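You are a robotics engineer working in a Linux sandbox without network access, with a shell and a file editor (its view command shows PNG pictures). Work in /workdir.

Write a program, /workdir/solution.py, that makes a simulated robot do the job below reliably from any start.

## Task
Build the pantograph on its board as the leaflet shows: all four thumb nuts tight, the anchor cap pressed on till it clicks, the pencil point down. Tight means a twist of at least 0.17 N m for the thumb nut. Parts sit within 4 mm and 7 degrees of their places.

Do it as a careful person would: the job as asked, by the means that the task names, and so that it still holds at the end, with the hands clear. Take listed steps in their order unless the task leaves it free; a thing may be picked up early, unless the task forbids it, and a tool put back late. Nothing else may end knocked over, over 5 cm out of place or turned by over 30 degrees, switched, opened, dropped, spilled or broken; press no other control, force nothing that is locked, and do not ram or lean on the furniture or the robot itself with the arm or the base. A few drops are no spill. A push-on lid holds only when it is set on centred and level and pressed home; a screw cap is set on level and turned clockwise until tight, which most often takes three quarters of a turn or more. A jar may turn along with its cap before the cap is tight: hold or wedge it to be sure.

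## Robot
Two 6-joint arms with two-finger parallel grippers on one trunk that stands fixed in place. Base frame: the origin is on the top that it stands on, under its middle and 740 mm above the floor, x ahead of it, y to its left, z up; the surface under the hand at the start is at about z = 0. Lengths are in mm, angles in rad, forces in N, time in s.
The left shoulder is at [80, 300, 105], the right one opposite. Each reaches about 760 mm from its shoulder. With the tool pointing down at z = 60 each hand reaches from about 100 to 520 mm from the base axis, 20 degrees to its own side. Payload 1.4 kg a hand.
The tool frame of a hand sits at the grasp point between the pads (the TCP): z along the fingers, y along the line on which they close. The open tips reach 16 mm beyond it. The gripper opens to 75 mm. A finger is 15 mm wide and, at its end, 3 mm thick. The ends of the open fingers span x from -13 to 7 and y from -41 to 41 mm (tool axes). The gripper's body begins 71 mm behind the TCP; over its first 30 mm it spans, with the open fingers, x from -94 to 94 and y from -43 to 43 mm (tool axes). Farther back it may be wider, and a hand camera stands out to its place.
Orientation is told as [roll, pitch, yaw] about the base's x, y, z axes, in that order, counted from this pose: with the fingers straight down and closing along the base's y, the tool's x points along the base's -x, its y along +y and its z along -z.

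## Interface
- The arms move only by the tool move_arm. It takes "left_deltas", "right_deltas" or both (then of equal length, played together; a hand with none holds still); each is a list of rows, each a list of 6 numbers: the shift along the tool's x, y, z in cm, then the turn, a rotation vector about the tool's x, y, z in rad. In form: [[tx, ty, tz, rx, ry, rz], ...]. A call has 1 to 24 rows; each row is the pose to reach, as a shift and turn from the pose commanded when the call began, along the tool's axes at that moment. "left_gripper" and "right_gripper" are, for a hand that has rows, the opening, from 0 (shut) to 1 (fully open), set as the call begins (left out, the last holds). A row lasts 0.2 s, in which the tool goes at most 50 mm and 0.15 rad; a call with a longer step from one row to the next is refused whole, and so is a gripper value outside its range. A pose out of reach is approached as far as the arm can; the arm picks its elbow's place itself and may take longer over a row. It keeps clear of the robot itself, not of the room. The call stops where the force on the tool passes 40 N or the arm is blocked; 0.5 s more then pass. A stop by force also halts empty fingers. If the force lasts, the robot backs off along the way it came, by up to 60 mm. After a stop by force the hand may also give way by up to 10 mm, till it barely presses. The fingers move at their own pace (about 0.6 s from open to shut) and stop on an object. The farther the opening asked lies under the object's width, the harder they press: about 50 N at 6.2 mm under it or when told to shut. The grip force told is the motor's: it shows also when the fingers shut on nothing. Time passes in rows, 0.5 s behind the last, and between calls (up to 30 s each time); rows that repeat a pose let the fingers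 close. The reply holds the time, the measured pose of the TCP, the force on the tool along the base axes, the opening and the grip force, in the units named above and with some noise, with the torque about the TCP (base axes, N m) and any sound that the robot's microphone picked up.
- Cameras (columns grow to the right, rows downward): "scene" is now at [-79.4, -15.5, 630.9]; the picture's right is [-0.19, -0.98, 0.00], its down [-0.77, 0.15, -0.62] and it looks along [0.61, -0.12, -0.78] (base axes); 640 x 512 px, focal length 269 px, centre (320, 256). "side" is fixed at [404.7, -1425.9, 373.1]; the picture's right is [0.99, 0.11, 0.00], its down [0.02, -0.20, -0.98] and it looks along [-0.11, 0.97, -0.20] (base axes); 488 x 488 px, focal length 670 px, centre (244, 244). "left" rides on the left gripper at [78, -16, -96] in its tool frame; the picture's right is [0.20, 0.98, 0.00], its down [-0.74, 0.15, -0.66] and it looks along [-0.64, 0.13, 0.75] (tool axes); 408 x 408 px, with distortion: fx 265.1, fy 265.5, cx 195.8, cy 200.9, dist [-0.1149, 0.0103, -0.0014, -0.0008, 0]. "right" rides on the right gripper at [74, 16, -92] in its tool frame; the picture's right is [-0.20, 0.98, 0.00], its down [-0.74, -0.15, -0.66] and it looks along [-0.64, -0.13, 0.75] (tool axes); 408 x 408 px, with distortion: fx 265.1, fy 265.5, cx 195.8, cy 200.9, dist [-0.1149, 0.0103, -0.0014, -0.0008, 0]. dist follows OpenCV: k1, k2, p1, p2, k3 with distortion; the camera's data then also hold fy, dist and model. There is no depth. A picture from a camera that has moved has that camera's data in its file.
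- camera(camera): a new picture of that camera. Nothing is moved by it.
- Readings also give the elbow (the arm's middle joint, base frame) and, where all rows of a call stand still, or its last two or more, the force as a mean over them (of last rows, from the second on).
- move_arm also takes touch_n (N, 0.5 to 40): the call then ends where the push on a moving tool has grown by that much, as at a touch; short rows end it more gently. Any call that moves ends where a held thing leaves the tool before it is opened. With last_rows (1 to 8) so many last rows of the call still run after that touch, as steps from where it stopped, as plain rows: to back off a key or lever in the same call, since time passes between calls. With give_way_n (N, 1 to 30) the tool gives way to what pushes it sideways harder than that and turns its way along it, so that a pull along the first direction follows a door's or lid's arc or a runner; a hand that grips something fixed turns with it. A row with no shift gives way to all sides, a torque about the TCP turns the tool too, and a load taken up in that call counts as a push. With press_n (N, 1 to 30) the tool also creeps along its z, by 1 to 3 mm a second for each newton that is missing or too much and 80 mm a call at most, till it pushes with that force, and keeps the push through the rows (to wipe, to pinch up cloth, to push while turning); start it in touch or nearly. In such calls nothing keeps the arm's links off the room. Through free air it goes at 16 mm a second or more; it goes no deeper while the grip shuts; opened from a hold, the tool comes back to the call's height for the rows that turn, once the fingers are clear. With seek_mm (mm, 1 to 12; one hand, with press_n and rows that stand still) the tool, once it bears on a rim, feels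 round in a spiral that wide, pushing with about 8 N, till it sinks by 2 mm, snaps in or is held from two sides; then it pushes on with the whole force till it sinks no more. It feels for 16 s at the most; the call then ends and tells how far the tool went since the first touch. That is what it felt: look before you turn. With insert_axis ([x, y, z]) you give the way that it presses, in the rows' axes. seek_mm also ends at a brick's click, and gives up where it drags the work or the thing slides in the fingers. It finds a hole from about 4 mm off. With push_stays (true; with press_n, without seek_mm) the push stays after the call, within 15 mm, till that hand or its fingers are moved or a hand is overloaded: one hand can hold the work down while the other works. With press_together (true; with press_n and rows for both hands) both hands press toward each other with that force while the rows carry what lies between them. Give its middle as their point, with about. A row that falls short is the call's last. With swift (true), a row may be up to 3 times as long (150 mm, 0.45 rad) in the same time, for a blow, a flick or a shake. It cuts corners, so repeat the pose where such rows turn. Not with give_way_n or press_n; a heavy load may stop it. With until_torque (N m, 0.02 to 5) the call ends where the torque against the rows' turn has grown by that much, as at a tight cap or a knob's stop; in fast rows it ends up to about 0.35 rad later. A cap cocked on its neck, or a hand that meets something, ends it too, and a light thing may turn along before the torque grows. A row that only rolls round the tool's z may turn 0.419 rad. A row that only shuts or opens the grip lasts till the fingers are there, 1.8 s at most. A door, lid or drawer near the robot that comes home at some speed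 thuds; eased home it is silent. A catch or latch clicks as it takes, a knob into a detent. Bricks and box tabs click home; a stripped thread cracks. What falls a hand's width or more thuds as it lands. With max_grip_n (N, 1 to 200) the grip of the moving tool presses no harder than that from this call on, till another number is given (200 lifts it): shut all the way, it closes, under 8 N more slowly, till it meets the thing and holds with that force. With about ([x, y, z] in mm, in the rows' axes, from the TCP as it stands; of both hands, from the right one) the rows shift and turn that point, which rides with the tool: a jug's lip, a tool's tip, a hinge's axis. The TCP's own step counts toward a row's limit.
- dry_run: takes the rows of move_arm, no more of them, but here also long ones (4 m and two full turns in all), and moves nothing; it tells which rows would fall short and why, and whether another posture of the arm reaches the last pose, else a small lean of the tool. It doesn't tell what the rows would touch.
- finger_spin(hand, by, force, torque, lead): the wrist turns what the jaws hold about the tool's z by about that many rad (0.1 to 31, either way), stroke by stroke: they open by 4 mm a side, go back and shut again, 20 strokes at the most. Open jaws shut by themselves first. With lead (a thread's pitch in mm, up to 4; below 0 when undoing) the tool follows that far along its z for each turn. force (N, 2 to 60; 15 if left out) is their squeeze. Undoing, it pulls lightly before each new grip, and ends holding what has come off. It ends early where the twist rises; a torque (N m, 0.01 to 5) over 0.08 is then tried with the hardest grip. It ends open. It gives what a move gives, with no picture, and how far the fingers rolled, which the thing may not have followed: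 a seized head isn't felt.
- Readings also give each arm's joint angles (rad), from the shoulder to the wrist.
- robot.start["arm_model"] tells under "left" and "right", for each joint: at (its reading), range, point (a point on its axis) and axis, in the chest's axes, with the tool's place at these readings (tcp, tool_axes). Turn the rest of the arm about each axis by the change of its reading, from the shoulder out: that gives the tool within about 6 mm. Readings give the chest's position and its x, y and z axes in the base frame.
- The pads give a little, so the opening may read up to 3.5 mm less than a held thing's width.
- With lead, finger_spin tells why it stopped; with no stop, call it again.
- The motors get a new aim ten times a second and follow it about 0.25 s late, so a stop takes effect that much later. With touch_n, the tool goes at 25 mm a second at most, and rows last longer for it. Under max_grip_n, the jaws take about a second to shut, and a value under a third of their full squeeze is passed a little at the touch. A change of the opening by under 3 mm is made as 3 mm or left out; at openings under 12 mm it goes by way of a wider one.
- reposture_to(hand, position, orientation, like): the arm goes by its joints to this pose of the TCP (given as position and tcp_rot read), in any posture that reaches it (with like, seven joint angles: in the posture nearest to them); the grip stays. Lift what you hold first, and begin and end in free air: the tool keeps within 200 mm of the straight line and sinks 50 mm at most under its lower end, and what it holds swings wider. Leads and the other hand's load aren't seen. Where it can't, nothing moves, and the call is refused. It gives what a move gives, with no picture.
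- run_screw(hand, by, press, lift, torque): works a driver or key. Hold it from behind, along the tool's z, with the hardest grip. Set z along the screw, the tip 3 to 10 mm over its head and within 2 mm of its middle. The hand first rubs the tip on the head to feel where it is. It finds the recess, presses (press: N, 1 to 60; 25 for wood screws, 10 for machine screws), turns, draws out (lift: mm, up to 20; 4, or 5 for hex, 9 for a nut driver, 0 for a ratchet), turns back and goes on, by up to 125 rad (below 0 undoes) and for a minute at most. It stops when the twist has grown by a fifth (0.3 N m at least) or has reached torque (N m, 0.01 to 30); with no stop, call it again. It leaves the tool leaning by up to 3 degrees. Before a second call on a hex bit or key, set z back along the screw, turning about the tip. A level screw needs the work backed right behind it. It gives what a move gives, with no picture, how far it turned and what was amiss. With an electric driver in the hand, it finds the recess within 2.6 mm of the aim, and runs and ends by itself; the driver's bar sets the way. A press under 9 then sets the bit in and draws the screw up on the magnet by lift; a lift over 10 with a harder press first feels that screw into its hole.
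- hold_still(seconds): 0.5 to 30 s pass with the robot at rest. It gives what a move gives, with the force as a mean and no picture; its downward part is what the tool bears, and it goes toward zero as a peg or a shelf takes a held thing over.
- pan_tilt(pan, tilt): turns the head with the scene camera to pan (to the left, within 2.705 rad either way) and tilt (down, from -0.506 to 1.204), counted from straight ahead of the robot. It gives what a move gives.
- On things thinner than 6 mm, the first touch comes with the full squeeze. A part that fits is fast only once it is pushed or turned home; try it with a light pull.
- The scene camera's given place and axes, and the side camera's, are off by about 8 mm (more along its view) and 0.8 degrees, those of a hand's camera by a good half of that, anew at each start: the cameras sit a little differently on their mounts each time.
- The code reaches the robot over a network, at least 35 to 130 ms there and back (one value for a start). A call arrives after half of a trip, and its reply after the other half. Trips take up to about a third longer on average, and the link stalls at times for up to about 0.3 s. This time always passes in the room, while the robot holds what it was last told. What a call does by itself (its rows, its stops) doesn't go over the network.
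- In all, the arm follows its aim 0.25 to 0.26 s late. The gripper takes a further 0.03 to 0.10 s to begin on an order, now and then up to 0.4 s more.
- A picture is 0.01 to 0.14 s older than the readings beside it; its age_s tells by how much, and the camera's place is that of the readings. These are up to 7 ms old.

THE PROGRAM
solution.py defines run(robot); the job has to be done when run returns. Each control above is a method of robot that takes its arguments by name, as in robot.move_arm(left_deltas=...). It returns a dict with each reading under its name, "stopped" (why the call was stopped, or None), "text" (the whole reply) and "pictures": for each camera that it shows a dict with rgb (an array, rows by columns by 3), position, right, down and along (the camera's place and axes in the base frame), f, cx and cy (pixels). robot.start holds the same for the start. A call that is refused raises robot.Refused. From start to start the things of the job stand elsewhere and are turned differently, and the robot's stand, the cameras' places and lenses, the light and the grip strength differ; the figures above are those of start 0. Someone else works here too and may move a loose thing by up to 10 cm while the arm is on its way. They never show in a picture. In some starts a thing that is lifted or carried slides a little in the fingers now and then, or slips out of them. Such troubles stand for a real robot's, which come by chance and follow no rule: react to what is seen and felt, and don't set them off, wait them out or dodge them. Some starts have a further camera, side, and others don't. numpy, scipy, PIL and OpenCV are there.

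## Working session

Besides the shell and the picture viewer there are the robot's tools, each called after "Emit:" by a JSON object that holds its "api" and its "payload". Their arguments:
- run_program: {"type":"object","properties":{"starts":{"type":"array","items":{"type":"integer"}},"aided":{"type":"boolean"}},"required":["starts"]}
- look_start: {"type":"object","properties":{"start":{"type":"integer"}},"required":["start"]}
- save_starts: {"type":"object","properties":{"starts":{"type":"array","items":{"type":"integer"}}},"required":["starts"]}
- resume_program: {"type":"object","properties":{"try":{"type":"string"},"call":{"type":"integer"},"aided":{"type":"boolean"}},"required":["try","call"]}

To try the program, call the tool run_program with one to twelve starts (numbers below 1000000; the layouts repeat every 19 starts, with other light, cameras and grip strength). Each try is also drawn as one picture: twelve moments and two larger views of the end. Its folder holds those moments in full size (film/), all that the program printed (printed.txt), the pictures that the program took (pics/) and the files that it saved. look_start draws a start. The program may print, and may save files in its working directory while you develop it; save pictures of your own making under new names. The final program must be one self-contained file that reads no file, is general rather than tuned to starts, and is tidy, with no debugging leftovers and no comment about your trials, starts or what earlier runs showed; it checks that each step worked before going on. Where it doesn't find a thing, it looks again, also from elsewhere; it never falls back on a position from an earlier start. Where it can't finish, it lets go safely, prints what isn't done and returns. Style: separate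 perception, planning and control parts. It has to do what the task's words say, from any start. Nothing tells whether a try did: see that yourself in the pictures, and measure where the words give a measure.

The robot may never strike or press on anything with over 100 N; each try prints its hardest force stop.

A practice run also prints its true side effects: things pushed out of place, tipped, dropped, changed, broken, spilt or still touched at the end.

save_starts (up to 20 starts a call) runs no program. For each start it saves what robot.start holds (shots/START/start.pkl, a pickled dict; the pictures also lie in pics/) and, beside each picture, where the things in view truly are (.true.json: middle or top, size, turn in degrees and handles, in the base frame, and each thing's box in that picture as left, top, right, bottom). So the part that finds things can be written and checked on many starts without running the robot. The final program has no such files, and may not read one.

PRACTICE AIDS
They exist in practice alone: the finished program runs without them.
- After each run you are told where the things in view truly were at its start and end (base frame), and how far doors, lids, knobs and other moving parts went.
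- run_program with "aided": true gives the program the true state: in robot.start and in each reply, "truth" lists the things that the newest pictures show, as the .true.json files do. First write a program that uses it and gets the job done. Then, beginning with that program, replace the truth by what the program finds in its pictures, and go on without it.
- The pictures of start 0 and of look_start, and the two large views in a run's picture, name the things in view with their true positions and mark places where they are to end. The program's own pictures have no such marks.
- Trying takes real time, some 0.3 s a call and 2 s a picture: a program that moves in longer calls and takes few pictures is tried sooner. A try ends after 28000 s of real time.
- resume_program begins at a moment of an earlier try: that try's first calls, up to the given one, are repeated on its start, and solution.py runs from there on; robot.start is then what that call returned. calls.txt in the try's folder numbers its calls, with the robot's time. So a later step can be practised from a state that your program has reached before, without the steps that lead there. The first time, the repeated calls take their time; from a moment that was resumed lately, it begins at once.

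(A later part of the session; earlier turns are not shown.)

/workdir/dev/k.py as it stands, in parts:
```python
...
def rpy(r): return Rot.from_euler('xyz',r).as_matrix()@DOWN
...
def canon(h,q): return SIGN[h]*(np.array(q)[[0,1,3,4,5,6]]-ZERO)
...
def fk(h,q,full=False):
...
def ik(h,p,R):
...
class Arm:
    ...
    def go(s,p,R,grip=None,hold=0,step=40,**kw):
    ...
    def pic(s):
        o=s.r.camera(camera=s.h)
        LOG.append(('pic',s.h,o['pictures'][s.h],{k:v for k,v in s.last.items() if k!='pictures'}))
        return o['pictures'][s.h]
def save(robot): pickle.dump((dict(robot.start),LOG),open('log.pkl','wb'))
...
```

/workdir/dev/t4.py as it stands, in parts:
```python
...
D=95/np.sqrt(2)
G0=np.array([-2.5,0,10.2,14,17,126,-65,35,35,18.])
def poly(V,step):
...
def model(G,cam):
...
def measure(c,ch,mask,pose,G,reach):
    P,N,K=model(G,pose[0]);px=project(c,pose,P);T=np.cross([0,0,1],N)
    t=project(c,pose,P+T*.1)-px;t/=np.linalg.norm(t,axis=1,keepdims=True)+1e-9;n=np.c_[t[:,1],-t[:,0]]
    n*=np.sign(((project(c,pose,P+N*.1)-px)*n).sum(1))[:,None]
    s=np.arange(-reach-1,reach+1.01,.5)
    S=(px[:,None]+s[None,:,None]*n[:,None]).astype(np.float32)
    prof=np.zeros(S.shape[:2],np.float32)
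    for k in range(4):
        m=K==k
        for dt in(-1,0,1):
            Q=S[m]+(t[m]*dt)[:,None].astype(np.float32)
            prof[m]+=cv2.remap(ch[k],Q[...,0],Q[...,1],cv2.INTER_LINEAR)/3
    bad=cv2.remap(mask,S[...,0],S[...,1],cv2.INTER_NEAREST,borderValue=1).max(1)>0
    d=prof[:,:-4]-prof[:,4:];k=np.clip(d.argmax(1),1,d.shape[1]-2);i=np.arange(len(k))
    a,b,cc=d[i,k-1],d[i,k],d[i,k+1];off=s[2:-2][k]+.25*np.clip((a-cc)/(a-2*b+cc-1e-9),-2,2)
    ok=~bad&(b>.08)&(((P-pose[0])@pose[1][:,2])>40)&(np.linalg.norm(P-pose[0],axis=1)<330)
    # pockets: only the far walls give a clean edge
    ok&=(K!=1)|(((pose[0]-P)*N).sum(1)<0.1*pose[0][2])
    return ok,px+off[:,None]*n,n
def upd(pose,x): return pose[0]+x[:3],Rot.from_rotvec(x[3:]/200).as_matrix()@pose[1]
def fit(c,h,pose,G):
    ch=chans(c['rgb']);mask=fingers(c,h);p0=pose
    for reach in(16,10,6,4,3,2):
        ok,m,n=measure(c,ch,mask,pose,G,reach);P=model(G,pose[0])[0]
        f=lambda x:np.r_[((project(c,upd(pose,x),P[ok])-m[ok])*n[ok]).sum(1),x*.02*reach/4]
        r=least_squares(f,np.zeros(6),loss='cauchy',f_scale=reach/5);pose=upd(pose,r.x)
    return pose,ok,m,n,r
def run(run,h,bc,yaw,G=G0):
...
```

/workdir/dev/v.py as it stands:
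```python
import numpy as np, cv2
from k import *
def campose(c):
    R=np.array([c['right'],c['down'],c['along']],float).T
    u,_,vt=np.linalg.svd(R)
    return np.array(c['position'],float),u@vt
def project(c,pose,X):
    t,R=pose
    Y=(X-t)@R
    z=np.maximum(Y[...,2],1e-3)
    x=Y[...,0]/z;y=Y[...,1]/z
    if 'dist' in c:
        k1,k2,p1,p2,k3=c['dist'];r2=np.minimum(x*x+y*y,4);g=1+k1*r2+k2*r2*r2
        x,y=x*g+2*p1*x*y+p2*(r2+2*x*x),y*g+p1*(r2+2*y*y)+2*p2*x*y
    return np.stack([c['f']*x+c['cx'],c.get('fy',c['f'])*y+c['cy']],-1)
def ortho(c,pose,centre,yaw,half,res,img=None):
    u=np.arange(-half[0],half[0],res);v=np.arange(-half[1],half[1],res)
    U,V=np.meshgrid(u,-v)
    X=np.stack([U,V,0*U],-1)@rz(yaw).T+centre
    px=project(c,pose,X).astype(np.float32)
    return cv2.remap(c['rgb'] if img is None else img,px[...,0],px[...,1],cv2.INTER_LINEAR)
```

View /workdir/tmp/s.png

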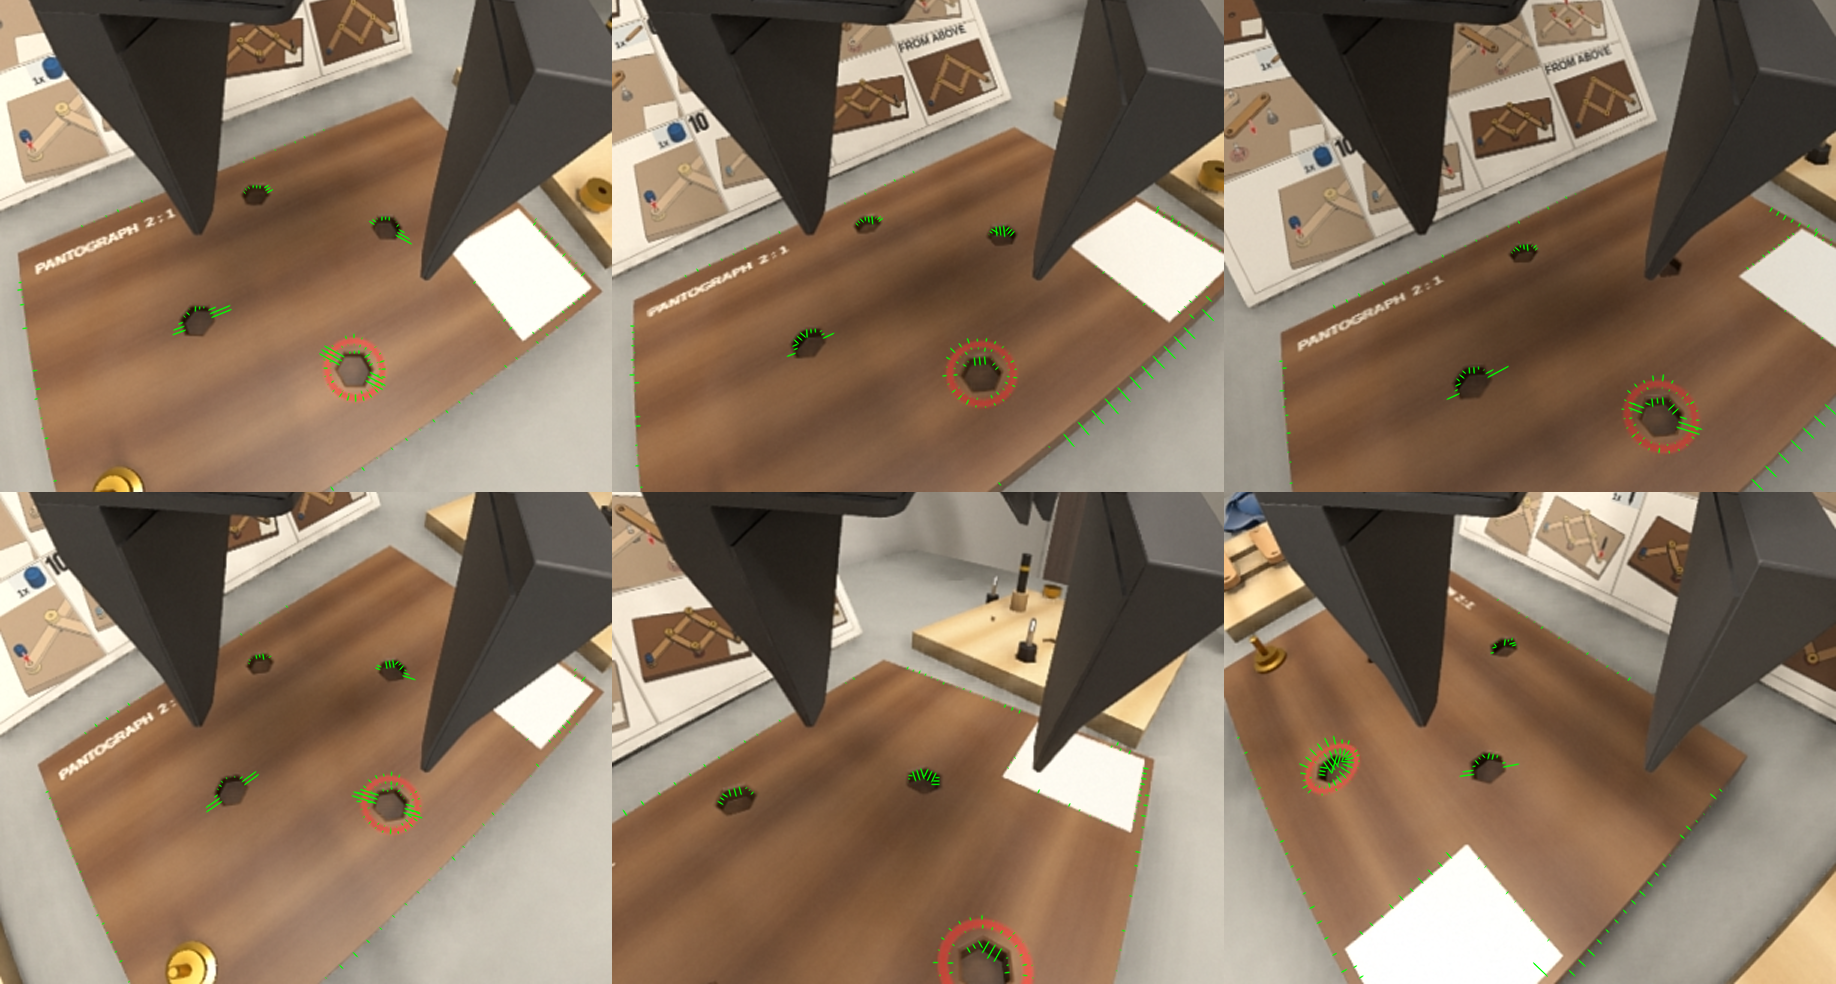

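View /workdir/tmp/s2.png

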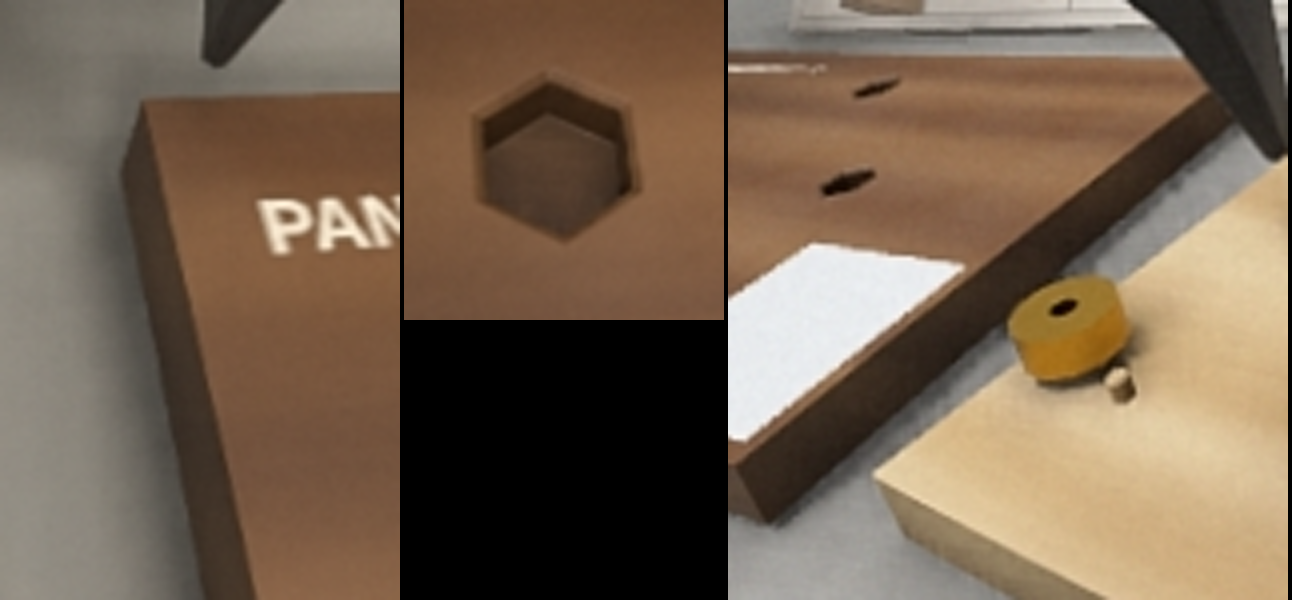

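```bash
cd /workdir && python3 - <<'E'
s=open('dev/t4.py').read()
s=s.replace("G0=np.array([-2.5,0,10.2,14,17,126,-65,35,35,18.])","G0=np.array([0,5,9.55,13.41,17.03,127.25,-64.15,33.45,35.35,0.])")
s=s.replace("    return ok,px+off","    ok&=(K!=0)|(((pose[0]-P)*N).sum(1)<-2)\n    return ok,px+off")
s=s.replace("        f=lambda x:np.r_[((project(c,upd(pose,x),P[ok])-m[ok])*n[ok]).sum(1),","        wt=np.where(model(G,pose[0])[2]==1,.4,1)\n        f=lambda x:np.r_[((project(c,upd(pose,x),P[ok])-m[ok])*n[ok]).sum(1)*wt[ok],")
open('dev/t4.py','w').write(s)
E
cat > dev/t7.py <<'E'
import sys; sys.path.insert(0,'dev')
from t4 import *
import os
if not os.path.exists('tmp/V3c.pkl'):
    pickle.dump(run('004_start3','left',np.array([280,183,18.]),-88),open('tmp/V3c.pkl','wb'))
V=pickle.load(open('tmp/V3c.pkl','rb'));h='left'
V=[v for v in V if v['res']<.25 and v['ok'].sum()>60]
print(len(V))
for v in V:
    t,R=campose(v['c']);o=v['o']
    v['Rt']=rpy(o[h+'_tcp_rot']);v['m']=v['Rt'].T@(t-o[h+'_position']),v['Rt'].T@R
mt=np.mean([v['m'][0] for v in V],0);mR=Rot.from_matrix([v['m'][1] for v in V]).mean().as_matrix()
print(mt,np.std([v['m'][0] for v in V],0),np.std([Rot.from_matrix(mR.T@v['m'][1]).as_rotvec() for v in V],0))
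for v in V:
    t,R=campose(v['c']);Rt=R@mR.T;v['q']=ik(h,t-Rt@mt,Rt);v['q2']=canon(h,v['o'][h+'_joint angles'])
    p,R,P,A=fk(h,v['q'],True)
    com=[(P[1]+P[2])/2,(P[2]+P[3])/2,P[3]*.3+P[4]*.7,P[4]+(R@[10,0,70])];ms=[1.2,1.0,.45,.8]
    g=np.zeros(6)
    for j in range(6):
        for c,m,first in zip(com,ms,[1,2,3,5]):
            if j<=first: g[j]+=np.cross((c-P[j])/1000,[0,0,-9.81*m])@A[j]
    v['g']=g
    H=v['J'].T@v['J']/.15**2;C=np.linalg.inv(H)+np.eye(6)*.15**2
    v['W']=np.linalg.cholesky(np.linalg.inv(C)).T;v['sd']=np.sqrt(np.diag(C))
print(np.std([v['q']-v['q2'] for v in V],0)*1000,np.median([v['sd'] for v in V],0))
def res(x,use,raw=False):
    out=[]
    B=rz(np.radians(-87)+x[2]/200);bc=np.array([280+x[0],183+x[1],18+x[3]*use[0]])
    B=Rot.from_rotvec(np.r_[x[34:36]*use[4]/200,0]).as_matrix()@B
    for v in V:
        q=v['q']+(x[4:10]+use[1]*x[16:22]*v['g']+use[2]*x[22:28]*np.sign(v['dq'])+use[3]*x[28:34]*v['q'])/1000
        p,R=fk(h,q);t=p+R@(mt+x[10:13]);Rc=R@Rot.from_rotvec(x[13:16]/200).as_matrix()@mR
        e=np.r_[B.T@(t-bc)-v['pose'][0],Rot.from_matrix(B.T@Rc@v['pose'][1].T).as_rotvec()*200]
        out.append(e if raw else v['W']@e)
    return np.array(out) if raw else np.r_[np.concatenate(out),x*.02,x[:3]]
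if __name__=='__main__':
  for use in [(0,0,0,0,0),(0,1,0,0,0),(0,0,1,0,0),(0,1,1,0,0),(0,1,1,1,0),(1,1,1,1,1)]:
    r=least_squares(res,np.zeros(36),args=(use,),loss='soft_l1',f_scale=2)
    x=r.x;print(use,'rms',np.sqrt(np.mean(r.fun**2)),np.median(np.abs(res(x,use,True)),0)*1.48)
    print('  board',x[:4],x[34:],'off',x[4:10],'cam',x[10:16],'\n  sag',x[16:22],'back',x[22:28],'scale',x[28:34])
E
time python3 dev/t7.py
```

```text
46
[ 77.605 -16.372 -96.551] [0.462 1.106 0.486] [0.003 0.004 0.004]
[1.8   1.222 1.482 3.415 2.048 6.308] [0.214 0.243 0.174 0.225 0.199 0.176]
(0, 0, 0, 0, 0) rms 4.747215638010444 [0.816 1.302 0.85  0.978 0.98  1.31 ]
  board [ 0.072  1.355 -1.619  0.   ] [0. 0.] off [ -8.987   0.648  25.33  -22.385  27.596  -0.455] cam [-4.527  0.726 -5.901  0.54   0.192  2.931] 
  sag [0. 0. 0. 0. 0. 0.] back [0. 0. 0. 0. 0. 0.] scale [0. 0. 0. 0. 0. 0.]
(0, 1, 0, 0, 0) rms 3.896345846432932 [0.692 0.912 0.629 0.726 0.686 1.325]
  board [-0.468  2.129 -1.759  0.   ] [0. 0.] off [ -8.805 -10.653  -9.053  -5.779  27.807  -0.536] cam [-4.611  1.176 -1.893  0.462  0.38   3.21 ] 
  sag [-0.     1.354  5.428 24.333  4.393 61.934] back [0. 0. 0. 0. 0. 0.] scale [0. 0. 0. 0. 0. 0.]
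(0, 0, 1, 0, 0) rms 3.6905613900021113 [0.687 1.032 0.72  0.87  0.904 0.445]
  board [ 0.333  1.086 -1.544  0.   ] [0. 0.] off [ -9.623  -0.157  15.944 -13.658  28.695  -0.524] cam [-4.6    0.602 -3.49   0.67   0.384  2.656] 
  sag [0. 0. 0. 0. 0. 0.] back [-1.713 -0.489 -0.812 -3.714 -0.587 -4.185] scale [0. 0. 0. 0. 0. 0.]
(0, 1, 1, 0, 0) rms 3.141863973655751 [0.785 0.902 0.57  0.593 0.788 0.504]
  board [ 0.014  1.658 -1.942  0.   ] [0. 0.] off [ -9.584 -11.066 -31.471  -4.434  28.761  -0.901] cam [-4.762  1.013 -1.337  0.55   0.503  3.026] 
  sag [-0.     1.654  9.79  14.74  -0.95  27.403] back [-1.825 -1.015 -0.351 -1.572 -1.236 -4.064] scale [0. 0. 0. 0. 0. 0.]
(0, 1, 1, 1, 0) rms 2.9837274612966733 [0.707 0.797 0.556 0.603 0.793 0.456]
  board [-0.411  2.133 -1.854  0.   ] [0. 0.] off [ -5.632   1.566 -26.604  -6.052  28.339  -0.816] cam [-4.664  1.112 -2.539  0.482  0.746  3.169] 
  sag [ 0.    -1.772 10.238 19.573 16.28  54.499] back [-2.581 -0.866 -0.299 -1.929 -1.302 -3.444] scale [ 6.162 23.817 -1.531 11.406 13.75  -0.663]
(1, 1, 1, 1, 1) rms 1.9658066740705924 [0.498 0.533 0.356 0.494 0.36  0.346]
  board [-1.986  1.952 -0.757  0.95 ] [-0.154  3.995] off [ -2.003  30.922 -32.325  13.662  20.599  -0.7  ] cam [-4.734  1.512 -1.286  0.847  0.484  2.989] 
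  sag [-0.    -4.772  6.036  9.984 15.031 21.613] back [-2.721 -0.989 -0.407 -2.395 -2.205 -3.443] scale [ 4.148 41.999  0.764 -2.539 -0.947 -0.664]
real	0m25.466s
user	0m33.446s
sys	0m0.290s
```

```bash
cd /workdir && cat > solution.py <<'E'
import sys,os
sys.path.insert(0,'/workdir/dev')
from k import *
np.set_printoptions(precision=1,suppress=True,linewidth=200)
def rd(o,h): return ik(h,o[h+'_position'],rpy(o[h+'_tcp_rot']))
def run(robot):
    h='right';A=Arm(robot,h)
    p0=np.array([330,-150,110.]);R=rpy([0,0,0.3]);q0=ik(h,p0,R)
    o=A.go(p0,R)
    print('settle')
    for k in range(6):
        print(o['t'],(rd(o,h)-q0)*1000,(canon(h,o[h+'_joint angles'])-q0)*1000,o[h+'_position'],o[h+'_contact_force'])
        o=robot.hold_still(seconds=0.5 if k<4 else 5)
    print('steps')
    q=q0.copy()
    for d in [5]*12+[-5]*16+[1]*4+[40]+[1]*10:
        q=q+d/1000*np.array([.4,1,1,1,1,1.5])
        o=A.go(*fk(h,q))
        print(d,(q-q0)*1000,(rd(o,h)-q0)*1000,(q-rd(o,h))*1000,o[h+'_contact_force'])
    print('dither')
    db=np.array([6,15,20,22,20,32])/1000
    rng=np.random.default_rng(0)
    for trial in range(8):
        qt=q0+rng.uniform(-.05,.05,6)
        A.go(*fk(h,qt))
        rows=[]
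        amp=[1.8,1.6,1.4,1.25,1.1,.95,.8,.65,.5,0]
        for i,a in enumerate(amp):
            pk,Rk=fk(h,qt+db*a*(-1)**i)
            rows+=[list(np.r_[A.R.T@(pk-A.p)/10,Rot.from_matrix(A.R.T@Rk).as_rotvec()])]*2
        o=robot.move_arm(right_deltas=rows,swift=True)
        print((qt-rd(o,h))*1000,np.array(o[h+'_position'])-A.p)
    for g in [1,.75,.5,.4,.3,.2,.1,0,.1,.3,.33,.36,1]:
        o=A.go(A.p,A.R,grip=g);print(g,o['t'],o[h+'_gripper_width'],o[h+'_grasp_force']);A.pic()
    save(robot)
E
```

```text
(no output)
```

Emit:
{"api": "run_program", "payload": {"starts": [0]}}

```text
start 0: the program ran to its end; ended at 114 s after 92 calls; force stops 0; side effects: none; picture: runs/005_start0/film.png
truly, at the start (base frame, mm): pantograph board middle [283.0, -66.0, 23.0], turned -91.0 degrees; pivot middle [316.0, -304.0, 34.0], turned -92.0 degrees; pivot middle [241.0, -516.0, 21.0], turned 125.0 degrees; pivot middle [430.0, -395.0, 21.0], turned 118.0 degrees; tracer pivot middle [310.0, -472.0, 34.0], turned -92.0 degrees; plain long bar middle [411.0, 268.0, 30.0], turned -93.0 degrees; socket bar middle [355.0, 271.0, 37.0], turned -93.0 degrees; short bar middle [299.0, 273.0, 30.0], turned -93.0 degrees; short bar middle [243.0, 276.0, 30.0], turned -93.0 degrees; thick pencil middle [383.0, -419.0, 44.0], turned -92.0 degrees; thumb nut middle [216.0, -283.0, 25.0], turned -111.0 degrees; thumb nut middle [436.0, -316.0, 7.0], turned 166.0 degrees; thumb nut middle [363.0, -542.0, 7.0], turned 155.0 degrees; thumb nut middle [391.0, -468.0, 25.0], turned -6.0 degrees; anchor cap middle [280.0, -427.0, 27.0], turned -166.0 degrees; bar board middle [327.0, 272.0, 13.0], turned -93.0 degrees
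truly, at the end (base frame, mm): pantograph board middle [283.0, -66.0, 23.0], turned -91.0 degrees; pivot middle [316.0, -304.0, 34.0], turned -92.0 degrees; pivot middle [241.0, -516.0, 21.0], turned 125.0 degrees; pivot middle [430.0, -395.0, 21.0], turned 118.0 degrees; tracer pivot middle [310.0, -472.0, 34.0], turned -92.0 degrees; plain long bar middle [411.0, 268.0, 30.0], turned -93.0 degrees; socket bar middle [355.0, 271.0, 37.0], turned -93.0 degrees; short bar middle [299.0, 273.0, 30.0], turned -93.0 degrees; short bar middle [243.0, 276.0, 30.0], turned -93.0 degrees; thick pencil middle [383.0, -419.0, 44.0], turned -92.0 degrees; thumb nut middle [216.0, -283.0, 25.0], turned -111.0 degrees; thumb nut middle [436.0, -316.0, 7.0], turned 166.0 degrees; thumb nut middle [363.0, -542.0, 7.0], turned 155.0 degrees; thumb nut middle [391.0, -468.0, 25.0], turned -6.0 degrees; anchor cap middle [280.0, -427.0, 27.0], turned -166.0 degrees; bar board middle [327.0, 272.0, 13.0], turned -93.0 degrees
8 -10.2 -10.9] [-0.3, 1.2, -2.8]
1 [ -7.6 -19.  -19.  -19.  -19.  -28.5] [ -0.4   6.4   5.9 -10.3  -9.8 -18.6] [ -7.2 -25.4 -24.9  -8.7  -9.2  -9.9] [-0.3, 0.6, -2.0]
1 [ -7.2 -18.  -18.  -18.  -18.  -27. ] [ -0.6   4.7   7.8 -12.4 -10.2 -18.4] [ -6.6 -22.7 -25.8  -5.6  -7.8  -8.6] [0.7, 0.1, -2.3]
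1 [ -6.8 -17.  -17.  -17.  -17.  -25.5] [ -0.4   5.8   6.4 -12.1 -10.2 -18.6] [ -6.4 -22.8 -23.4  -4.9  -6.8  -6.9] [0.2, 0.4, -1.6]
1 [ -6.4 -16.  -16.  -16.  -16.  -24. ] [  0.1   4.1   6.2 -12.2 -10.6 -21.1] [ -6.5 -20.1 -22.2  -3.8  -5.4  -2.9] [0.7, 1.1, -1.0]
40 [ 9.6 24.  24.  24.  24.  36. ] [ 6.7  7.6 17.8 -0.4  8.2 18.4] [ 2.9 16.4  6.2 24.4 15.8 17.6] [0.7, -0.6, 0.7]
1 [10.  25.  25.  25.  25.  37.5] [ 7.2  8.2 18.9  0.8  9.5 24.8] [ 2.8 16.8  6.1 24.2 15.5 12.7] [-0.1, 0.3, 1.1]
1 [10.4 26.  26.  26.  26.  39. ] [ 7.2 10.7 19.   6.5 14.7 27.9] [ 3.2 15.3  7.  19.5 11.3 11.1] [-0.7, -1.3, 0.3]
1 [10.8 27.  27.  27.  27.  40.5] [ 6.9 10.1 19.4 10.3 17.2 30.2] [ 3.9 16.9  7.6 16.7  9.8 10.3] [0.6, 0.2, 1.5]
1 [11.2 28.  28.  28.  28.  42. ] [ 7.   9.8 20.2  9.8 17.2 30.1] [ 4.2 18.2  7.8 18.2 10.8 11.9] [-1.3, -0.1, 0.8]
1 [11.6 29.  29.  29.  29.  43.5] [ 8.3 10.  21.  10.1 16.3 31.9] [ 3.3 19.   8.  18.9 12.7 11.6] [-0.3, -0.3, 1.0]
1 [12. 30. 30. 30. 30. 45.] [ 7.3 10.6 20.8 10.4 18.3 34.8] [ 4.7 19.4  9.2 19.6 11.7 10.2] [-1.2, 0.1, 0.4]
1 [12.4 31.  31.  31.  31.  46.5] [ 7.4 11.4 22.  13.5 18.  34.8] [ 5.  19.6  9.  17.5 13.  11.7] [-0.5, -0.9, 0.9]
1 [12.8 32.  32.  32.  32.  48. ] [ 8.3 13.3 23.3 13.4 17.3 38.9] [ 4.5 18.7  8.7 18.6 14.7  9.1] [-1.4, -0.5, 1.2]
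1 [13.2 33.  33.  33.  33.  49.5] [ 8.3 13.4 23.6 13.1 17.3 38.9] [ 4.9 19.6  9.4 19.9 15.7 10.6] [0.0, 0.2, 2.3]
1 [13.6 34.  34.  34.  34.  51. ] [ 7.4 19.7 24.1 16.4 24.5 43.8] [ 6.2 14.3  9.9 17.6  9.5  7.2] [-1.0, -0.8, 1.7]
dither
[ 4.2  0.5 -0.7  3.3  0.5 -3. ] [ 1.3 -1.1 -0.1]
[-0.6 -5.7  4.3 -1.3  3.7  2.9] [ 0.8  0.1 -0.7]
[ 4.1 -7.6  8.3 -4.8  0.7 -4.3] [ 1.6 -0.9 -0.3]
[  0.6 -12.4   1.5   0.9   2.5  -1.4] [ 1.  -0.3 -3.5]
[  0.7 -12.2   0.2   1.5   2.3   0.1] [ 0.6 -0.3 -3.3]
[  1.9 -10.3   3.7  -1.6   3.   -0. ] [ 1.1 -0.6 -2.2]
[ -2.1 -11.3   3.2   0.6   3.3  -2.7] [ 0.7  0.3 -2.6]
[  2.  -11.5  -2.4  -3.2   1.3  -4.3] [-0.6 -1.5 -3.6]
1 99.8 75.0 0.1
0.75 100.9 56.0 0.0
0.5 102.0 38.0 0.0
0.4 103.2 30.0 0.1
0.3 104.3 23.0 0.2
0.2 105.4 15.0 0.0
0.1 106.5 8.0 0.2
0 107.4 0.0 39.1
0.1 108.5 8.0 0.0
0.3 109.8 22.0 0.0
0.33 111.2 25.1 0.1
0.36 112.7 27.9 0.2
1 113.8 75.0 0.1
```

```bash
cd /workdir && head -42 runs/005_start0/printed.txt; python3 - <<'E'
import sys; sys.path.insert(0,'dev')
from v import *
np.set_printoptions(precision=2,suppress=True,linewidth=200)
st,L=pickle.load(open('runs/005_start0/log.pkl','rb'))
for e in L:
    if e[0]=='pic':
        o=e[3];R=rpy(o['right_tcp_rot']);print(R.T@(e[2]['position']-o['right_position']),e[2]['position'],e[2]['along']*1000,o['right_position'],o['right_tcp_rot'])
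E
```

```text
settle
3.4 [-4.9 22.5 -8.7 15.5  7.4 33. ] [-5.4 20.6 -6.8 13.6  8.8 33.4] [329.3, -152.3, 106.1] [5.0, 3.4, 1.8]
4.5 [-3.6 21.8 -7.8 15.1  7.9 15.6] [-3.4 20.6 -6.8 13.6  8.8 15.4] [328.7, -151.2, 106.1] [4.5, 2.0, 1.0]
5.6 [-3.4 21.4 -7.3 15.   7.9 15.5] [-3.4 20.6 -4.8 13.6  8.8 15.4] [328.6, -151.2, 106.1] [4.7, 2.5, 2.1]
6.7 [-3.4 21.4 -7.3 15.   7.9 15.5] [-3.4 20.6 -4.8 13.6  8.8 15.4] [328.6, -151.2, 106.1] [5.4, 2.6, 1.5]
7.8 [-3.6 20.9 -6.6 14.8  7.9 15.6] [-3.4 18.6 -4.8 13.6  8.8 15.4] [328.5, -151.3, 106.1] [4.6, 3.0, 1.5]
13.4 [-3.7 20.  -5.4 14.5  7.9 14.8] [-3.4 18.6 -3.8 12.6  8.8 15.4] [328.3, -151.4, 106.1] [4.1, 3.0, 0.7]
steps
5 [2.  5.  5.  5.  5.  7.5] [-1.  17.7 -0.1 12.3  9.1 15.1] [  3.  -12.7   5.1  -7.3  -4.1  -7.6] [4.5, 1.4, 1.8]
5 [ 4. 10. 10. 10. 10. 15.] [-0.1 17.7  1.5 12.7  9.4 14.2] [ 4.1 -7.7  8.5 -2.7  0.6  0.8] [4.2, 1.3, 1.8]
5 [ 6.  15.  15.  15.  15.  22.5] [ 0.1 17.2 11.5 12.  10.9 16.1] [ 5.9 -2.2  3.5  3.   4.1  6.4] [3.7, 1.1, 0.6]
5 [ 8. 20. 20. 20. 20. 30.] [ 0.6 17.1 15.5 13.1 11.5 19.6] [ 7.4  2.9  4.5  6.9  8.5 10.4] [2.3, 1.0, 1.1]
5 [10.  25.  25.  25.  25.  37.5] [ 2.5 18.5 16.6 14.7 11.9 25.7] [ 7.5  6.5  8.4 10.3 13.1 11.8] [2.1, 1.1, 0.8]
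5 [12. 30. 30. 30. 30. 45.] [ 2.6 19.5 17.1 15.4 17.8 34.6] [ 9.4 10.5 12.9 14.6 12.2 10.4] [0.3, 0.2, 2.2]
5 [14.  35.  35.  35.  35.  52.5] [ 5.5 20.4 20.7 17.1 24.3 41.7] [ 8.5 14.6 14.3 17.9 10.7 10.8] [1.7, -0.9, 2.0]
5 [16. 40. 40. 40. 40. 60.] [ 8.7 20.8 26.8 21.7 25.5 47.6] [ 7.3 19.2 13.2 18.3 14.5 12.4] [-0.1, -0.1, 1.8]
5 [18.  45.  45.  45.  45.  67.5] [10.3 29.1 29.  27.8 30.1 55.2] [ 7.7 15.9 16.  17.2 14.9 12.3] [0.5, -0.7, 1.3]
5 [20. 50. 50. 50. 50. 75.] [11.7 35.  35.3 34.2 35.5 63.9] [ 8.3 15.  14.7 15.8 14.5 11.1] [-1.7, -0.1, 1.3]
5 [22.  55.  55.  55.  55.  82.5] [12.8 44.2 38.7 41.4 41.6 74. ] [ 9.2 10.8 16.3 13.6 13.4  8.5] [1.4, -0.5, 2.3]
5 [24. 60. 60. 60. 60. 90.] [14.8 44.6 44.6 42.8 45.3 75.1] [ 9.2 15.4 15.4 17.2 14.7 14.9] [0.2, -0.6, 1.1]
-5 [22.  55.  55.  55.  55.  82.5] [14.5 45.6 43.4 44.9 46.5 75.4] [ 7.5  9.4 11.6 10.1  8.5  7.1] [-1.1, -0.6, 1.3]
-5 [20. 50. 50. 50. 50. 75.] [14.5 43.9 44.7 43.4 45.4 74.4] [5.5 6.1 5.3 6.6 4.6 0.6] [-0.2, 0.6, 0.6]
-5 [18.  45.  45.  45.  45.  67.5] [14.5 44.1 44.  43.9 44.4 74.3] [ 3.5  0.9  1.   1.1  0.6 -6.8] [-1.6, -1.3, -0.2]
-5 [16. 40. 40. 40. 40. 60.] [13.4 44.3 43.7 44.  44.5 73.5] [  2.6  -4.3  -3.7  -4.   -4.5 -13.5] [-0.8, -1.6, 0.3]
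-5 [14.  35.  35.  35.  35.  52.5] [11.1 42.1 44.5 43.4 43.2 66.8] [  2.9  -7.1  -9.5  -8.4  -8.2 -14.3] [0.4, -0.3, -1.2]
-5 [12. 30. 30. 30. 30. 45.] [10.6 42.6 43.4 44.2 40.1 60.4] [  1.4 -12.6 -13.4 -14.2 -10.1 -15.4] [-1.3, -1.5, -1.6]
-5 [10.  25.  25.  25.  25.  37.5] [11.8 42.5 43.2 35.  33.3 49.2] [ -1.8 -17.5 -18.2 -10.   -8.3 -11.7] [-0.1, 0.2, -2.4]
-5 [ 8. 20. 20. 20. 20. 30.] [ 9.2 41.9 39.5 32.2 32.1 42.7] [ -1.2 -21.9 -19.5 -12.2 -12.1 -12.7] [-0.9, -0.5, -2.1]
-5 [ 6.  15.  15.  15.  15.  22.5] [ 8.2 43.2 31.5 29.5 27.4 36.6] [ -2.2 -28.2 -16.5 -14.5 -12.4 -14.1] [-0.4, -0.2, -1.8]
-5 [ 4. 10. 10. 10. 10. 15.] [ 7.4 41.7 20.3 25.2 18.7 26.2] [ -3.4 -31.7 -10.3 -15.2  -8.7 -11.2] [0.4, 0.6, -1.8]
-5 [2.  5.  5.  5.  5.  7.5] [ 6.4 33.7 20.9 16.  14.6 19. ] [ -4.4 -28.7 -15.9 -11.   -9.6 -11.5] [-0.1, 1.6, -1.2]
-5 [ 0.  0.  0.  0. -0.  0.] [ 6.7 33.6 17.3 16.8  7.7  9.7] [ -6.7 -33.6 -17.3 -16.8  -7.7  -9.7] [0.0, 0.4, -3.1]
-5 [-2.  -5.  -5.  -5.  -5.  -7.5] [ 5.3 26.1 18.1  7.8  4.4  1.9] [ -7.3 -31.1 -23.1 -12.8  -9.4  -9.4] [-0.3, 0.8, -2.4]
-5 [ -4. -10. -10. -10. -10. -15.] [ 5.6 21.1 13.3  1.4 -0.4 -5.5] [ -9.6 -31.1 -23.3 -11.4  -9.6  -9.5] [0.3, 0.5, -2.2]
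-5 [ -6.  -15.  -15.  -15.  -15.  -22.5] [  4.   11.4  11.7  -5.6  -5.7 -14. ] [-10.  -26.4 -26.7  -9.4  -9.3  -8.5] [-0.3, 0.1, -2.2]
-5 [ -8. -20. -20. -20. -20. -30.] [  0.1   5.9   7.3 -11.2  -9.8 -19.1] [ -8.1 -25.9 -27.3  -8.8 -10.2 -10.9] [-0.3, 1.2, -2.8]
1 [ -7.6 -19.  -19.  -19.  -19.  -28.5] [ -0.4   6.4   5.9 -10.3  -9.8 -18.6] [ -7.2 -25.4 -24.9  -8.7  -9.2  -9.9] [-0.3, 0.6, -2.0]
1 [ -7.2 -18.  -18.  -18.  -18.  -27. ] [ -0.6   4.7   7.8 -12.4 -10.2 -18.4] [ -6.6 -22.7 -25.8  -5.6  -7.8  -8.6] [0.7, 0.1, -2.3]
1 [ -6.8 -17.  -17.  -17.  -17.  -25.5] [ -0.4   5.8   6.4 -12.1 -10.2 -18.6] [ -6.4 -22.8 -23.4  -4.9  -6.8  -6.9] [0.2, 0.4, -1.6]
1 [ -6.4 -16.  -16.  -16.  -16.  -24. ] [  0.1   4.1   6.2 -12.2 -10.6 -21.1] [ -6.5 -20.1 -22.2  -3.8  -5.4  -2.9] [0.7, 1.1, -1.0]
40 [ 9.6 24.  24.  24.  24.  36. ] [ 6.7  7.6 17.8 -0.4  8.2 18.4] [ 2.9 16.4  6.2 24.4 15.8 17.6] [0.7, -0.6, 0.7]
1 [10.  25.  25.  25.  25.  37.5] [ 7.2  8.2 18.9  0.8  9.5 24.8] [ 2.8 16.8  6.1 24.2 15.5 12.7] [-0.1, 0.3, 1.1]
[ 74.19  14.86 -92.43] [ 250.1 -162.6  208.5] [ 642.6   49.3 -764.6] [324.2, -156.6, 115.0] [-0.033, 0.022, 0.324]
[ 74.19  14.86 -92.43] [ 250.1 -162.5  208.5] [ 642.9   49.6 -764.3] [324.2, -156.5, 115.0] [-0.033, 0.022, 0.324]
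[ 74.19  14.86 -92.43] [ 250.1 -162.5  208.6] [ 643.    49.8 -764.1] [324.2, -156.5, 115.1] [-0.033, 0.022, 0.324]
[ 74.27  14.89 -92.36] [ 250.2 -162.5  208.6] [ 643.2   49.  -764. ] [324.3, -156.6, 115.1] [-0.033, 0.023, 0.323]
[ 74.17  14.94 -92.33] [ 250.2 -162.5  208.6] [ 643.3   49.7 -763.9] [324.3, -156.5, 115.2] [-0.033, 0.022, 0.325]
[ 74.3   14.87 -92.43] [ 250.2 -162.5  208.7] [ 643.5   49.9 -763.8] [324.4, -156.4, 115.2] [-0.033, 0.022, 0.325]
[ 74.3  14.9 -92.4] [ 250.2 -162.4  208.6] [ 644.    50.2 -763.3] [324.5, -156.3, 115.2] [-0.033, 0.021, 0.325]
[ 74.4   14.86 -92.33] [ 250.2 -162.5  208.7] [ 643.8   49.3 -763.6] [324.5, -156.5, 115.3] [-0.033, 0.022, 0.323]
[ 74.27  15.   -92.31] [ 250.3 -162.4  208.6] [ 644.2   50.1 -763.1] [324.6, -156.4, 115.3] [-0.033, 0.021, 0.325]
[ 74.02  14.99 -92.38] [ 250.6 -162.4  208.7] [ 644.6   50.1 -762.9] [324.6, -156.3, 115.3] [-0.031, 0.021, 0.325]
[ 74.02  14.99 -92.38] [ 250.6 -162.4  208.7] [ 644.7   50.2 -762.8] [324.6, -156.3, 115.3] [-0.031, 0.021, 0.325]
[ 74.02  14.99 -92.47] [ 250.6 -162.4  208.8] [ 644.8   50.3 -762.7] [324.6, -156.3, 115.3] [-0.031, 0.021, 0.325]
[ 74.02  14.99 -92.38] [ 250.6 -162.4  208.8] [ 644.9   50.4 -762.6] [324.6, -156.3, 115.4] [-0.031, 0.021, 0.325]
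```

```bash
cd /workdir && cat > solution.py <<'E'
import sys,os
sys.path.insert(0,'/workdir/dev')
from k import *
np.set_printoptions(precision=1,suppress=True,linewidth=200)
def rd(o,h): return canon(h,o[h+'_joint angles'])
def play(A,qs):
    rows=[]
    for q in qs:
        pk,Rk=fk(A.h,q);rows.append(list(np.r_[A.R.T@(pk-A.p)/10,Rot.from_matrix(A.R.T@Rk).as_rotvec()]))
    o=A.r.move_arm(**{A.h+'_deltas':rows});A.p,A.R=pk,Rk;A.last=o
    return o
def run(robot):
    rng=np.random.default_rng(0);out=[]
    for h,p0,yaw in[('right',[330,-150,90.],.3),('left',[350,-20,80.],-1.)]:
        A=Arm(robot,h)
        if h=='left': Arm.go(B,[300,-350,130],rpy([0,0,0]))
        B=A
        R=rpy([0,0,yaw]);q0=ik(h,p0,R)
        A.go(np.array(p0)+[0,0,20],R);o=A.go(p0,R,hold=2)
        db=np.array([8,20,20,15,12,12])/1000
        bias=np.array([0,-8,-2,2,1,0])/1000
        for k in range(120):
            q=rd(o,h);s=np.where(np.abs(q-q0)>.02,np.sign(q0-q),rng.choice([-1,1],6))
            a=rng.uniform(.5,2.4,6)*db*s
            n=q+bias
            o=play(A,[n,n+a,n]);out.append((h,q,a,rd(o,h)-q,o[h+'_position'],o[h+'_tcp_rot']))
    pickle.dump(out,open('pulse.pkl','wb'))
E
```

```text
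(no output)
```

Emit:
{"api": "run_program", "payload": {"starts": [0], "aided": true}}

```text
start 0: the program crashed; ended at 154 s after 123 calls; force stops 0; side effects: none; picture: runs/006_start0/film.png
truly, at the start (base frame, mm): pantograph board middle [283.0, -66.0, 23.0], turned -91.0 degrees; pivot middle [316.0, -304.0, 34.0], turned -92.0 degrees; pivot middle [241.0, -516.0, 21.0], turned 125.0 degrees; pivot middle [430.0, -395.0, 21.0], turned 118.0 degrees; tracer pivot middle [310.0, -472.0, 34.0], turned -92.0 degrees; plain long bar middle [411.0, 268.0, 30.0], turned -93.0 degrees; socket bar middle [355.0, 271.0, 37.0], turned -93.0 degrees; short bar middle [299.0, 273.0, 30.0], turned -93.0 degrees; short bar middle [243.0, 276.0, 30.0], turned -93.0 degrees; thick pencil middle [383.0, -419.0, 44.0], turned -92.0 degrees; thumb nut middle [216.0, -283.0, 25.0], turned -111.0 degrees; thumb nut middle [436.0, -316.0, 7.0], turned 166.0 degrees; thumb nut middle [363.0, -542.0, 7.0], turned 155.0 degrees; thumb nut middle [391.0, -468.0, 25.0], turned -6.0 degrees; anchor cap middle [280.0, -427.0, 27.0], turned -166.0 degrees; bar board middle [327.0, 272.0, 13.0], turned -93.0 degrees
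truly, at the end (base frame, mm): pantograph board middle [283.0, -66.0, 23.0], turned -91.0 degrees; pivot middle [316.0, -304.0, 34.0], turned -92.0 degrees; pivot middle [241.0, -516.0, 21.0], turned 125.0 degrees; pivot middle [430.0, -395.0, 21.0], turned 118.0 degrees; tracer pivot middle [310.0, -472.0, 34.0], turned -92.0 degrees; plain long bar middle [411.0, 268.0, 30.0], turned -93.0 degrees; socket bar middle [355.0, 271.0, 37.0], turned -93.0 degrees; short bar middle [299.0, 273.0, 30.0], turned -93.0 degrees; short bar middle [243.0, 276.0, 30.0], turned -93.0 degrees; thick pencil middle [383.0, -419.0, 44.0], turned -92.0 degrees; thumb nut middle [216.0, -283.0, 25.0], turned -111.0 degrees; thumb nut middle [436.0, -316.0, 7.0], turned 166.0 degrees; thumb nut middle [363.0, -542.0, 7.0], turned 155.0 degrees; thumb nut middle [391.0, -468.0, 25.0], turned -6.0 degrees; anchor cap middle [280.0, -427.0, 27.0], turned -166.0 degrees; pivot board middle [308.0, -388.0, 20.0], turned -92.0 degrees
unreachable [350. -20. 100.] [-0.8  1.  -1.1  0.1 -0.  -0.2]
unreachable [350. -20.  80.] [-0.8  0.9 -0.9 -0.  -0.  -0.2]
Traceback (most recent call last):
  File "solution.py", line 23, in run
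    q=rd(o,h);s=np.where(np.abs(q-q0)>.02,np.sign(q0-q),rng.choice([-1,1],6))
  File "solution.py", line 5, in rd
    def rd(o,h): return canon(h,o[h+'_joint angles'])
                                ~^^^^^^^^^^^^^^^^^^^
TypeError: 'NoneType' object is not subscriptable
```

```bash
cd /workdir && sed -i "s/\[350,-20,80.\],-1./[330,0,80.],-.8/; s/^    pickle.dump(out/        pickle.dump(out/" solution.py && tail -3 solution.py
```

```text
            n=q+bias
            o=play(A,[n,n+a,n]);out.append((h,q,a,rd(o,h)-q,o[h+'_position'],o[h+'_tcp_rot']))
        pickle.dump(out,open('pulse.pkl','wb'))
```

Emit:
{"api": "run_program", "payload": {"starts": [0,6], "aided": true}}

```text
start 0: the program ran to its end; ended at 302 s after 245 calls; force stops 0; side effects: none; picture: runs/007_start0/film.png
truly, at the start (base frame, mm): pantograph board middle [283.0, -66.0, 23.0], turned -91.0 degrees; pivot middle [316.0, -304.0, 34.0], turned -92.0 degrees; pivot middle [241.0, -516.0, 21.0], turned 125.0 degrees; pivot middle [430.0, -395.0, 21.0], turned 118.0 degrees; tracer pivot middle [310.0, -472.0, 34.0], turned -92.0 degrees; plain long bar middle [411.0, 268.0, 30.0], turned -93.0 degrees; socket bar middle [355.0, 271.0, 37.0], turned -93.0 degrees; short bar middle [299.0, 273.0, 30.0], turned -93.0 degrees; short bar middle [243.0, 276.0, 30.0], turned -93.0 degrees; thick pencil middle [383.0, -419.0, 44.0], turned -92.0 degrees; thumb nut middle [216.0, -283.0, 25.0], turned -111.0 degrees; thumb nut middle [436.0, -316.0, 7.0], turned 166.0 degrees; thumb nut middle [363.0, -542.0, 7.0], turned 155.0 degrees; thumb nut middle [391.0, -468.0, 25.0], turned -6.0 degrees; anchor cap middle [280.0, -427.0, 27.0], turned -166.0 degrees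; bar board middle [327.0, 272.0, 13.0], turned -93.0 degrees
truly, at the end (base frame, mm): pantograph board middle [283.0, -66.0, 23.0], turned -91.0 degrees; pivot middle [316.0, -304.0, 34.0], turned -92.0 degrees; pivot middle [241.0, -516.0, 21.0], turned 125.0 degrees; pivot middle [430.0, -395.0, 21.0], turned 118.0 degrees; tracer pivot middle [310.0, -472.0, 34.0], turned -92.0 degrees; plain long bar middle [411.0, 268.0, 30.0], turned -93.0 degrees; socket bar middle [355.0, 271.0, 37.0], turned -93.0 degrees; short bar middle [299.0, 273.0, 30.0], turned -93.0 degrees; short bar middle [243.0, 276.0, 30.0], turned -93.0 degrees; thick pencil middle [383.0, -419.0, 44.0], turned -92.0 degrees; thumb nut middle [216.0, -283.0, 25.0], turned -111.0 degrees; thumb nut middle [436.0, -316.0, 7.0], turned 166.0 degrees; thumb nut middle [363.0, -542.0, 7.0], turned 155.0 degrees; thumb nut middle [391.0, -468.0, 25.0], turned -6.0 degrees; anchor cap middle [280.0, -427.0, 27.0], turned -166.0 degrees; pivot board middle [308.0, -388.0, 20.0], turned -92.0 degrees

start 6: the program ran to its end; ended at 297 s after 245 calls; force stops 0; side effects: none; picture: runs/007_start6/film.png
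truly, at the start (base frame, mm): pantograph board middle [351.0, -64.0, 23.0], turned -95.0 degrees; pivot middle [388.0, -316.0, 34.0], turned -92.0 degrees; pivot middle [386.0, -372.0, 34.0], turned -92.0 degrees; pivot middle [384.0, -428.0, 34.0], turned -92.0 degrees; tracer pivot middle [382.0, -484.0, 34.0], turned -92.0 degrees; plain long bar middle [465.0, 284.0, 30.0], turned -91.0 degrees; socket bar middle [409.0, 285.0, 37.0], turned -91.0 degrees; short bar middle [353.0, 286.0, 30.0], turned -91.0 degrees; short bar middle [297.0, 287.0, 30.0], turned -91.0 degrees; thick pencil middle [455.0, -431.0, 44.0], turned -92.0 degrees; thumb nut middle [254.0, -323.0, 7.0], turned -159.0 degrees; thumb nut middle [268.0, -511.0, 25.0], turned 125.0 degrees; thumb nut middle [507.0, -379.0, 7.0], turned 77.0 degrees; thumb nut middle [383.0, -550.0, 7.0], turned 132.0 degrees; anchor cap middle [352.0, -428.0, 27.0], turned 96.0 degrees; bar board middle [381.0, 285.0, 13.0], turned -91.0 degrees
truly, at the end (base frame, mm): pantograph board middle [351.0, -64.0, 23.0], turned -95.0 degrees; pivot middle [388.0, -316.0, 34.0], turned -92.0 degrees; pivot middle [386.0, -372.0, 34.0], turned -92.0 degrees; pivot middle [384.0, -428.0, 34.0], turned -92.0 degrees; tracer pivot middle [382.0, -484.0, 34.0], turned -92.0 degrees; plain long bar middle [465.0, 284.0, 30.0], turned -91.0 degrees; socket bar middle [409.0, 285.0, 37.0], turned -91.0 degrees; short bar middle [353.0, 286.0, 30.0], turned -91.0 degrees; short bar middle [297.0, 287.0, 30.0], turned -91.0 degrees; thick pencil middle [455.0, -431.0, 44.0], turned -92.0 degrees; thumb nut middle [254.0, -323.0, 7.0], turned -159.0 degrees; thumb nut middle [268.0, -511.0, 25.0], turned 125.0 degrees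; thumb nut middle [507.0, -379.0, 7.0], turned 77.0 degrees; thumb nut middle [383.0, -550.0, 7.0], turned 132.0 degrees; anchor cap middle [352.0, -428.0, 27.0], turned 96.0 degrees; pivot board middle [380.0, -400.0, 20.0], turned -92.0 degrees
```

```bash
cd /workdir; ls -la --time-style=full-iso runs/ runs/00[78]*/calls.txt
```

```text
-rw-r--r-- 1 agent agent 4951 1970-01-01 00:00:00.000000000 +0000 runs/007_start0/calls.txt
-rw-r--r-- 1 agent agent 4948 1970-01-01 00:00:00.000000000 +0000 runs/007_start6/calls.txt

runs/:
total 36
drwxr-xr-x 9 agent agent 4096 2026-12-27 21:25:16.442637935 +0000 .
drwxr-xr-x 8 agent agent 4096 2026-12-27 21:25:04.799598212 +0000 ..
drwxr-xr-x 4 agent agent 4096 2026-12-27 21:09:12.686681216 +0000 002_start3
drwxr-xr-x 4 agent agent 4096 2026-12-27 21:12:03.022673567 +0000 003_start3
drwxr-xr-x 4 agent agent 4096 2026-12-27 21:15:06.050665347 +0000 004_start3
drwxr-xr-x 4 agent agent 4096 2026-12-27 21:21:08.750649059 +0000 005_start0
drwxr-xr-x 4 agent agent 4096 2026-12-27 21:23:56.278641535 +0000 006_start0
drwxr-xr-x 4 agent agent 4096 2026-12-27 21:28:37.806628892 +0000 007_start0
drwxr-xr-x 4 agent agent 4096 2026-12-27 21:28:32.182629145 +0000 007_start6
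```

```bash
cd /workdir && cat > dev/plot.py <<'E'
import numpy as np, cv2
def panel(series,w=300,h=220,title='',line=False):
    im=np.full((h,w,3),255,np.uint8)
    X=np.concatenate([s[0] for s in series]);Y=np.concatenate([s[1] for s in series])
    x0,x1,y0,y1=X.min(),X.max()+1e-9,Y.min(),Y.max()+1e-9
    f=lambda x,y:(int(8+(x-x0)/(x1-x0)*(w-16)),int(h-8-(y-y0)/(y1-y0)*(h-28)))
    cv2.line(im,f(x0,0),f(x1,0),(200,200,200));cv2.line(im,f(0,y0),f(0,y1),(200,200,200))
    for k,(x,y) in enumerate(series):
        c=[(200,0,0),(0,0,220),(0,150,0),(0,150,200),(150,0,150),(0,0,0)][k%6]
        for i,(a,b) in enumerate(zip(x,y)):
            cv2.circle(im,f(a,b),1 if line else 2,c,-1)
            if line and i: cv2.line(im,f(x[i-1],y[i-1]),f(a,b),c)
    cv2.putText(im,f'{title} x {x0:.3g}..{x1:.3g} y {y0:.3g}..{y1:.3g}',(2,12),0,.4,(0,0,0))
    cv2.rectangle(im,(0,0),(w-1,h-1),(0,0,0));return im
def grid(ims,cols,out):
    H=max(i.shape[0] for i in ims);W=max(i.shape[1] for i in ims);rows=(len(ims)+cols-1)//cols
    S=np.zeros((rows*H,cols*W,3),np.uint8)
    for k,i in enumerate(ims): S[k//cols*H:k//cols*H+i.shape[0],k%cols*W:k%cols*W+i.shape[1]]=i
    cv2.imwrite(out,S)
E
python3 - <<'E'
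import sys; sys.path.insert(0,'dev')
from plot import *
import pickle
ims=[]
for h in ['right','left']:
  for j in range(6):
    S=[]
    for s in (0,6):
        D=[d for d in pickle.load(open(f'runs/007_start{s}/pulse.pkl','rb')) if d[0]==h]
        S.append((np.array([d[2][j] for d in D])*1000,np.array([d[3][j] for d in D])*1000))
    ims.append(panel(S,title=f'{h[0]}{j+1}'))
grid(ims,6,'tmp/s.png')
E
```

```text
(no output)
```

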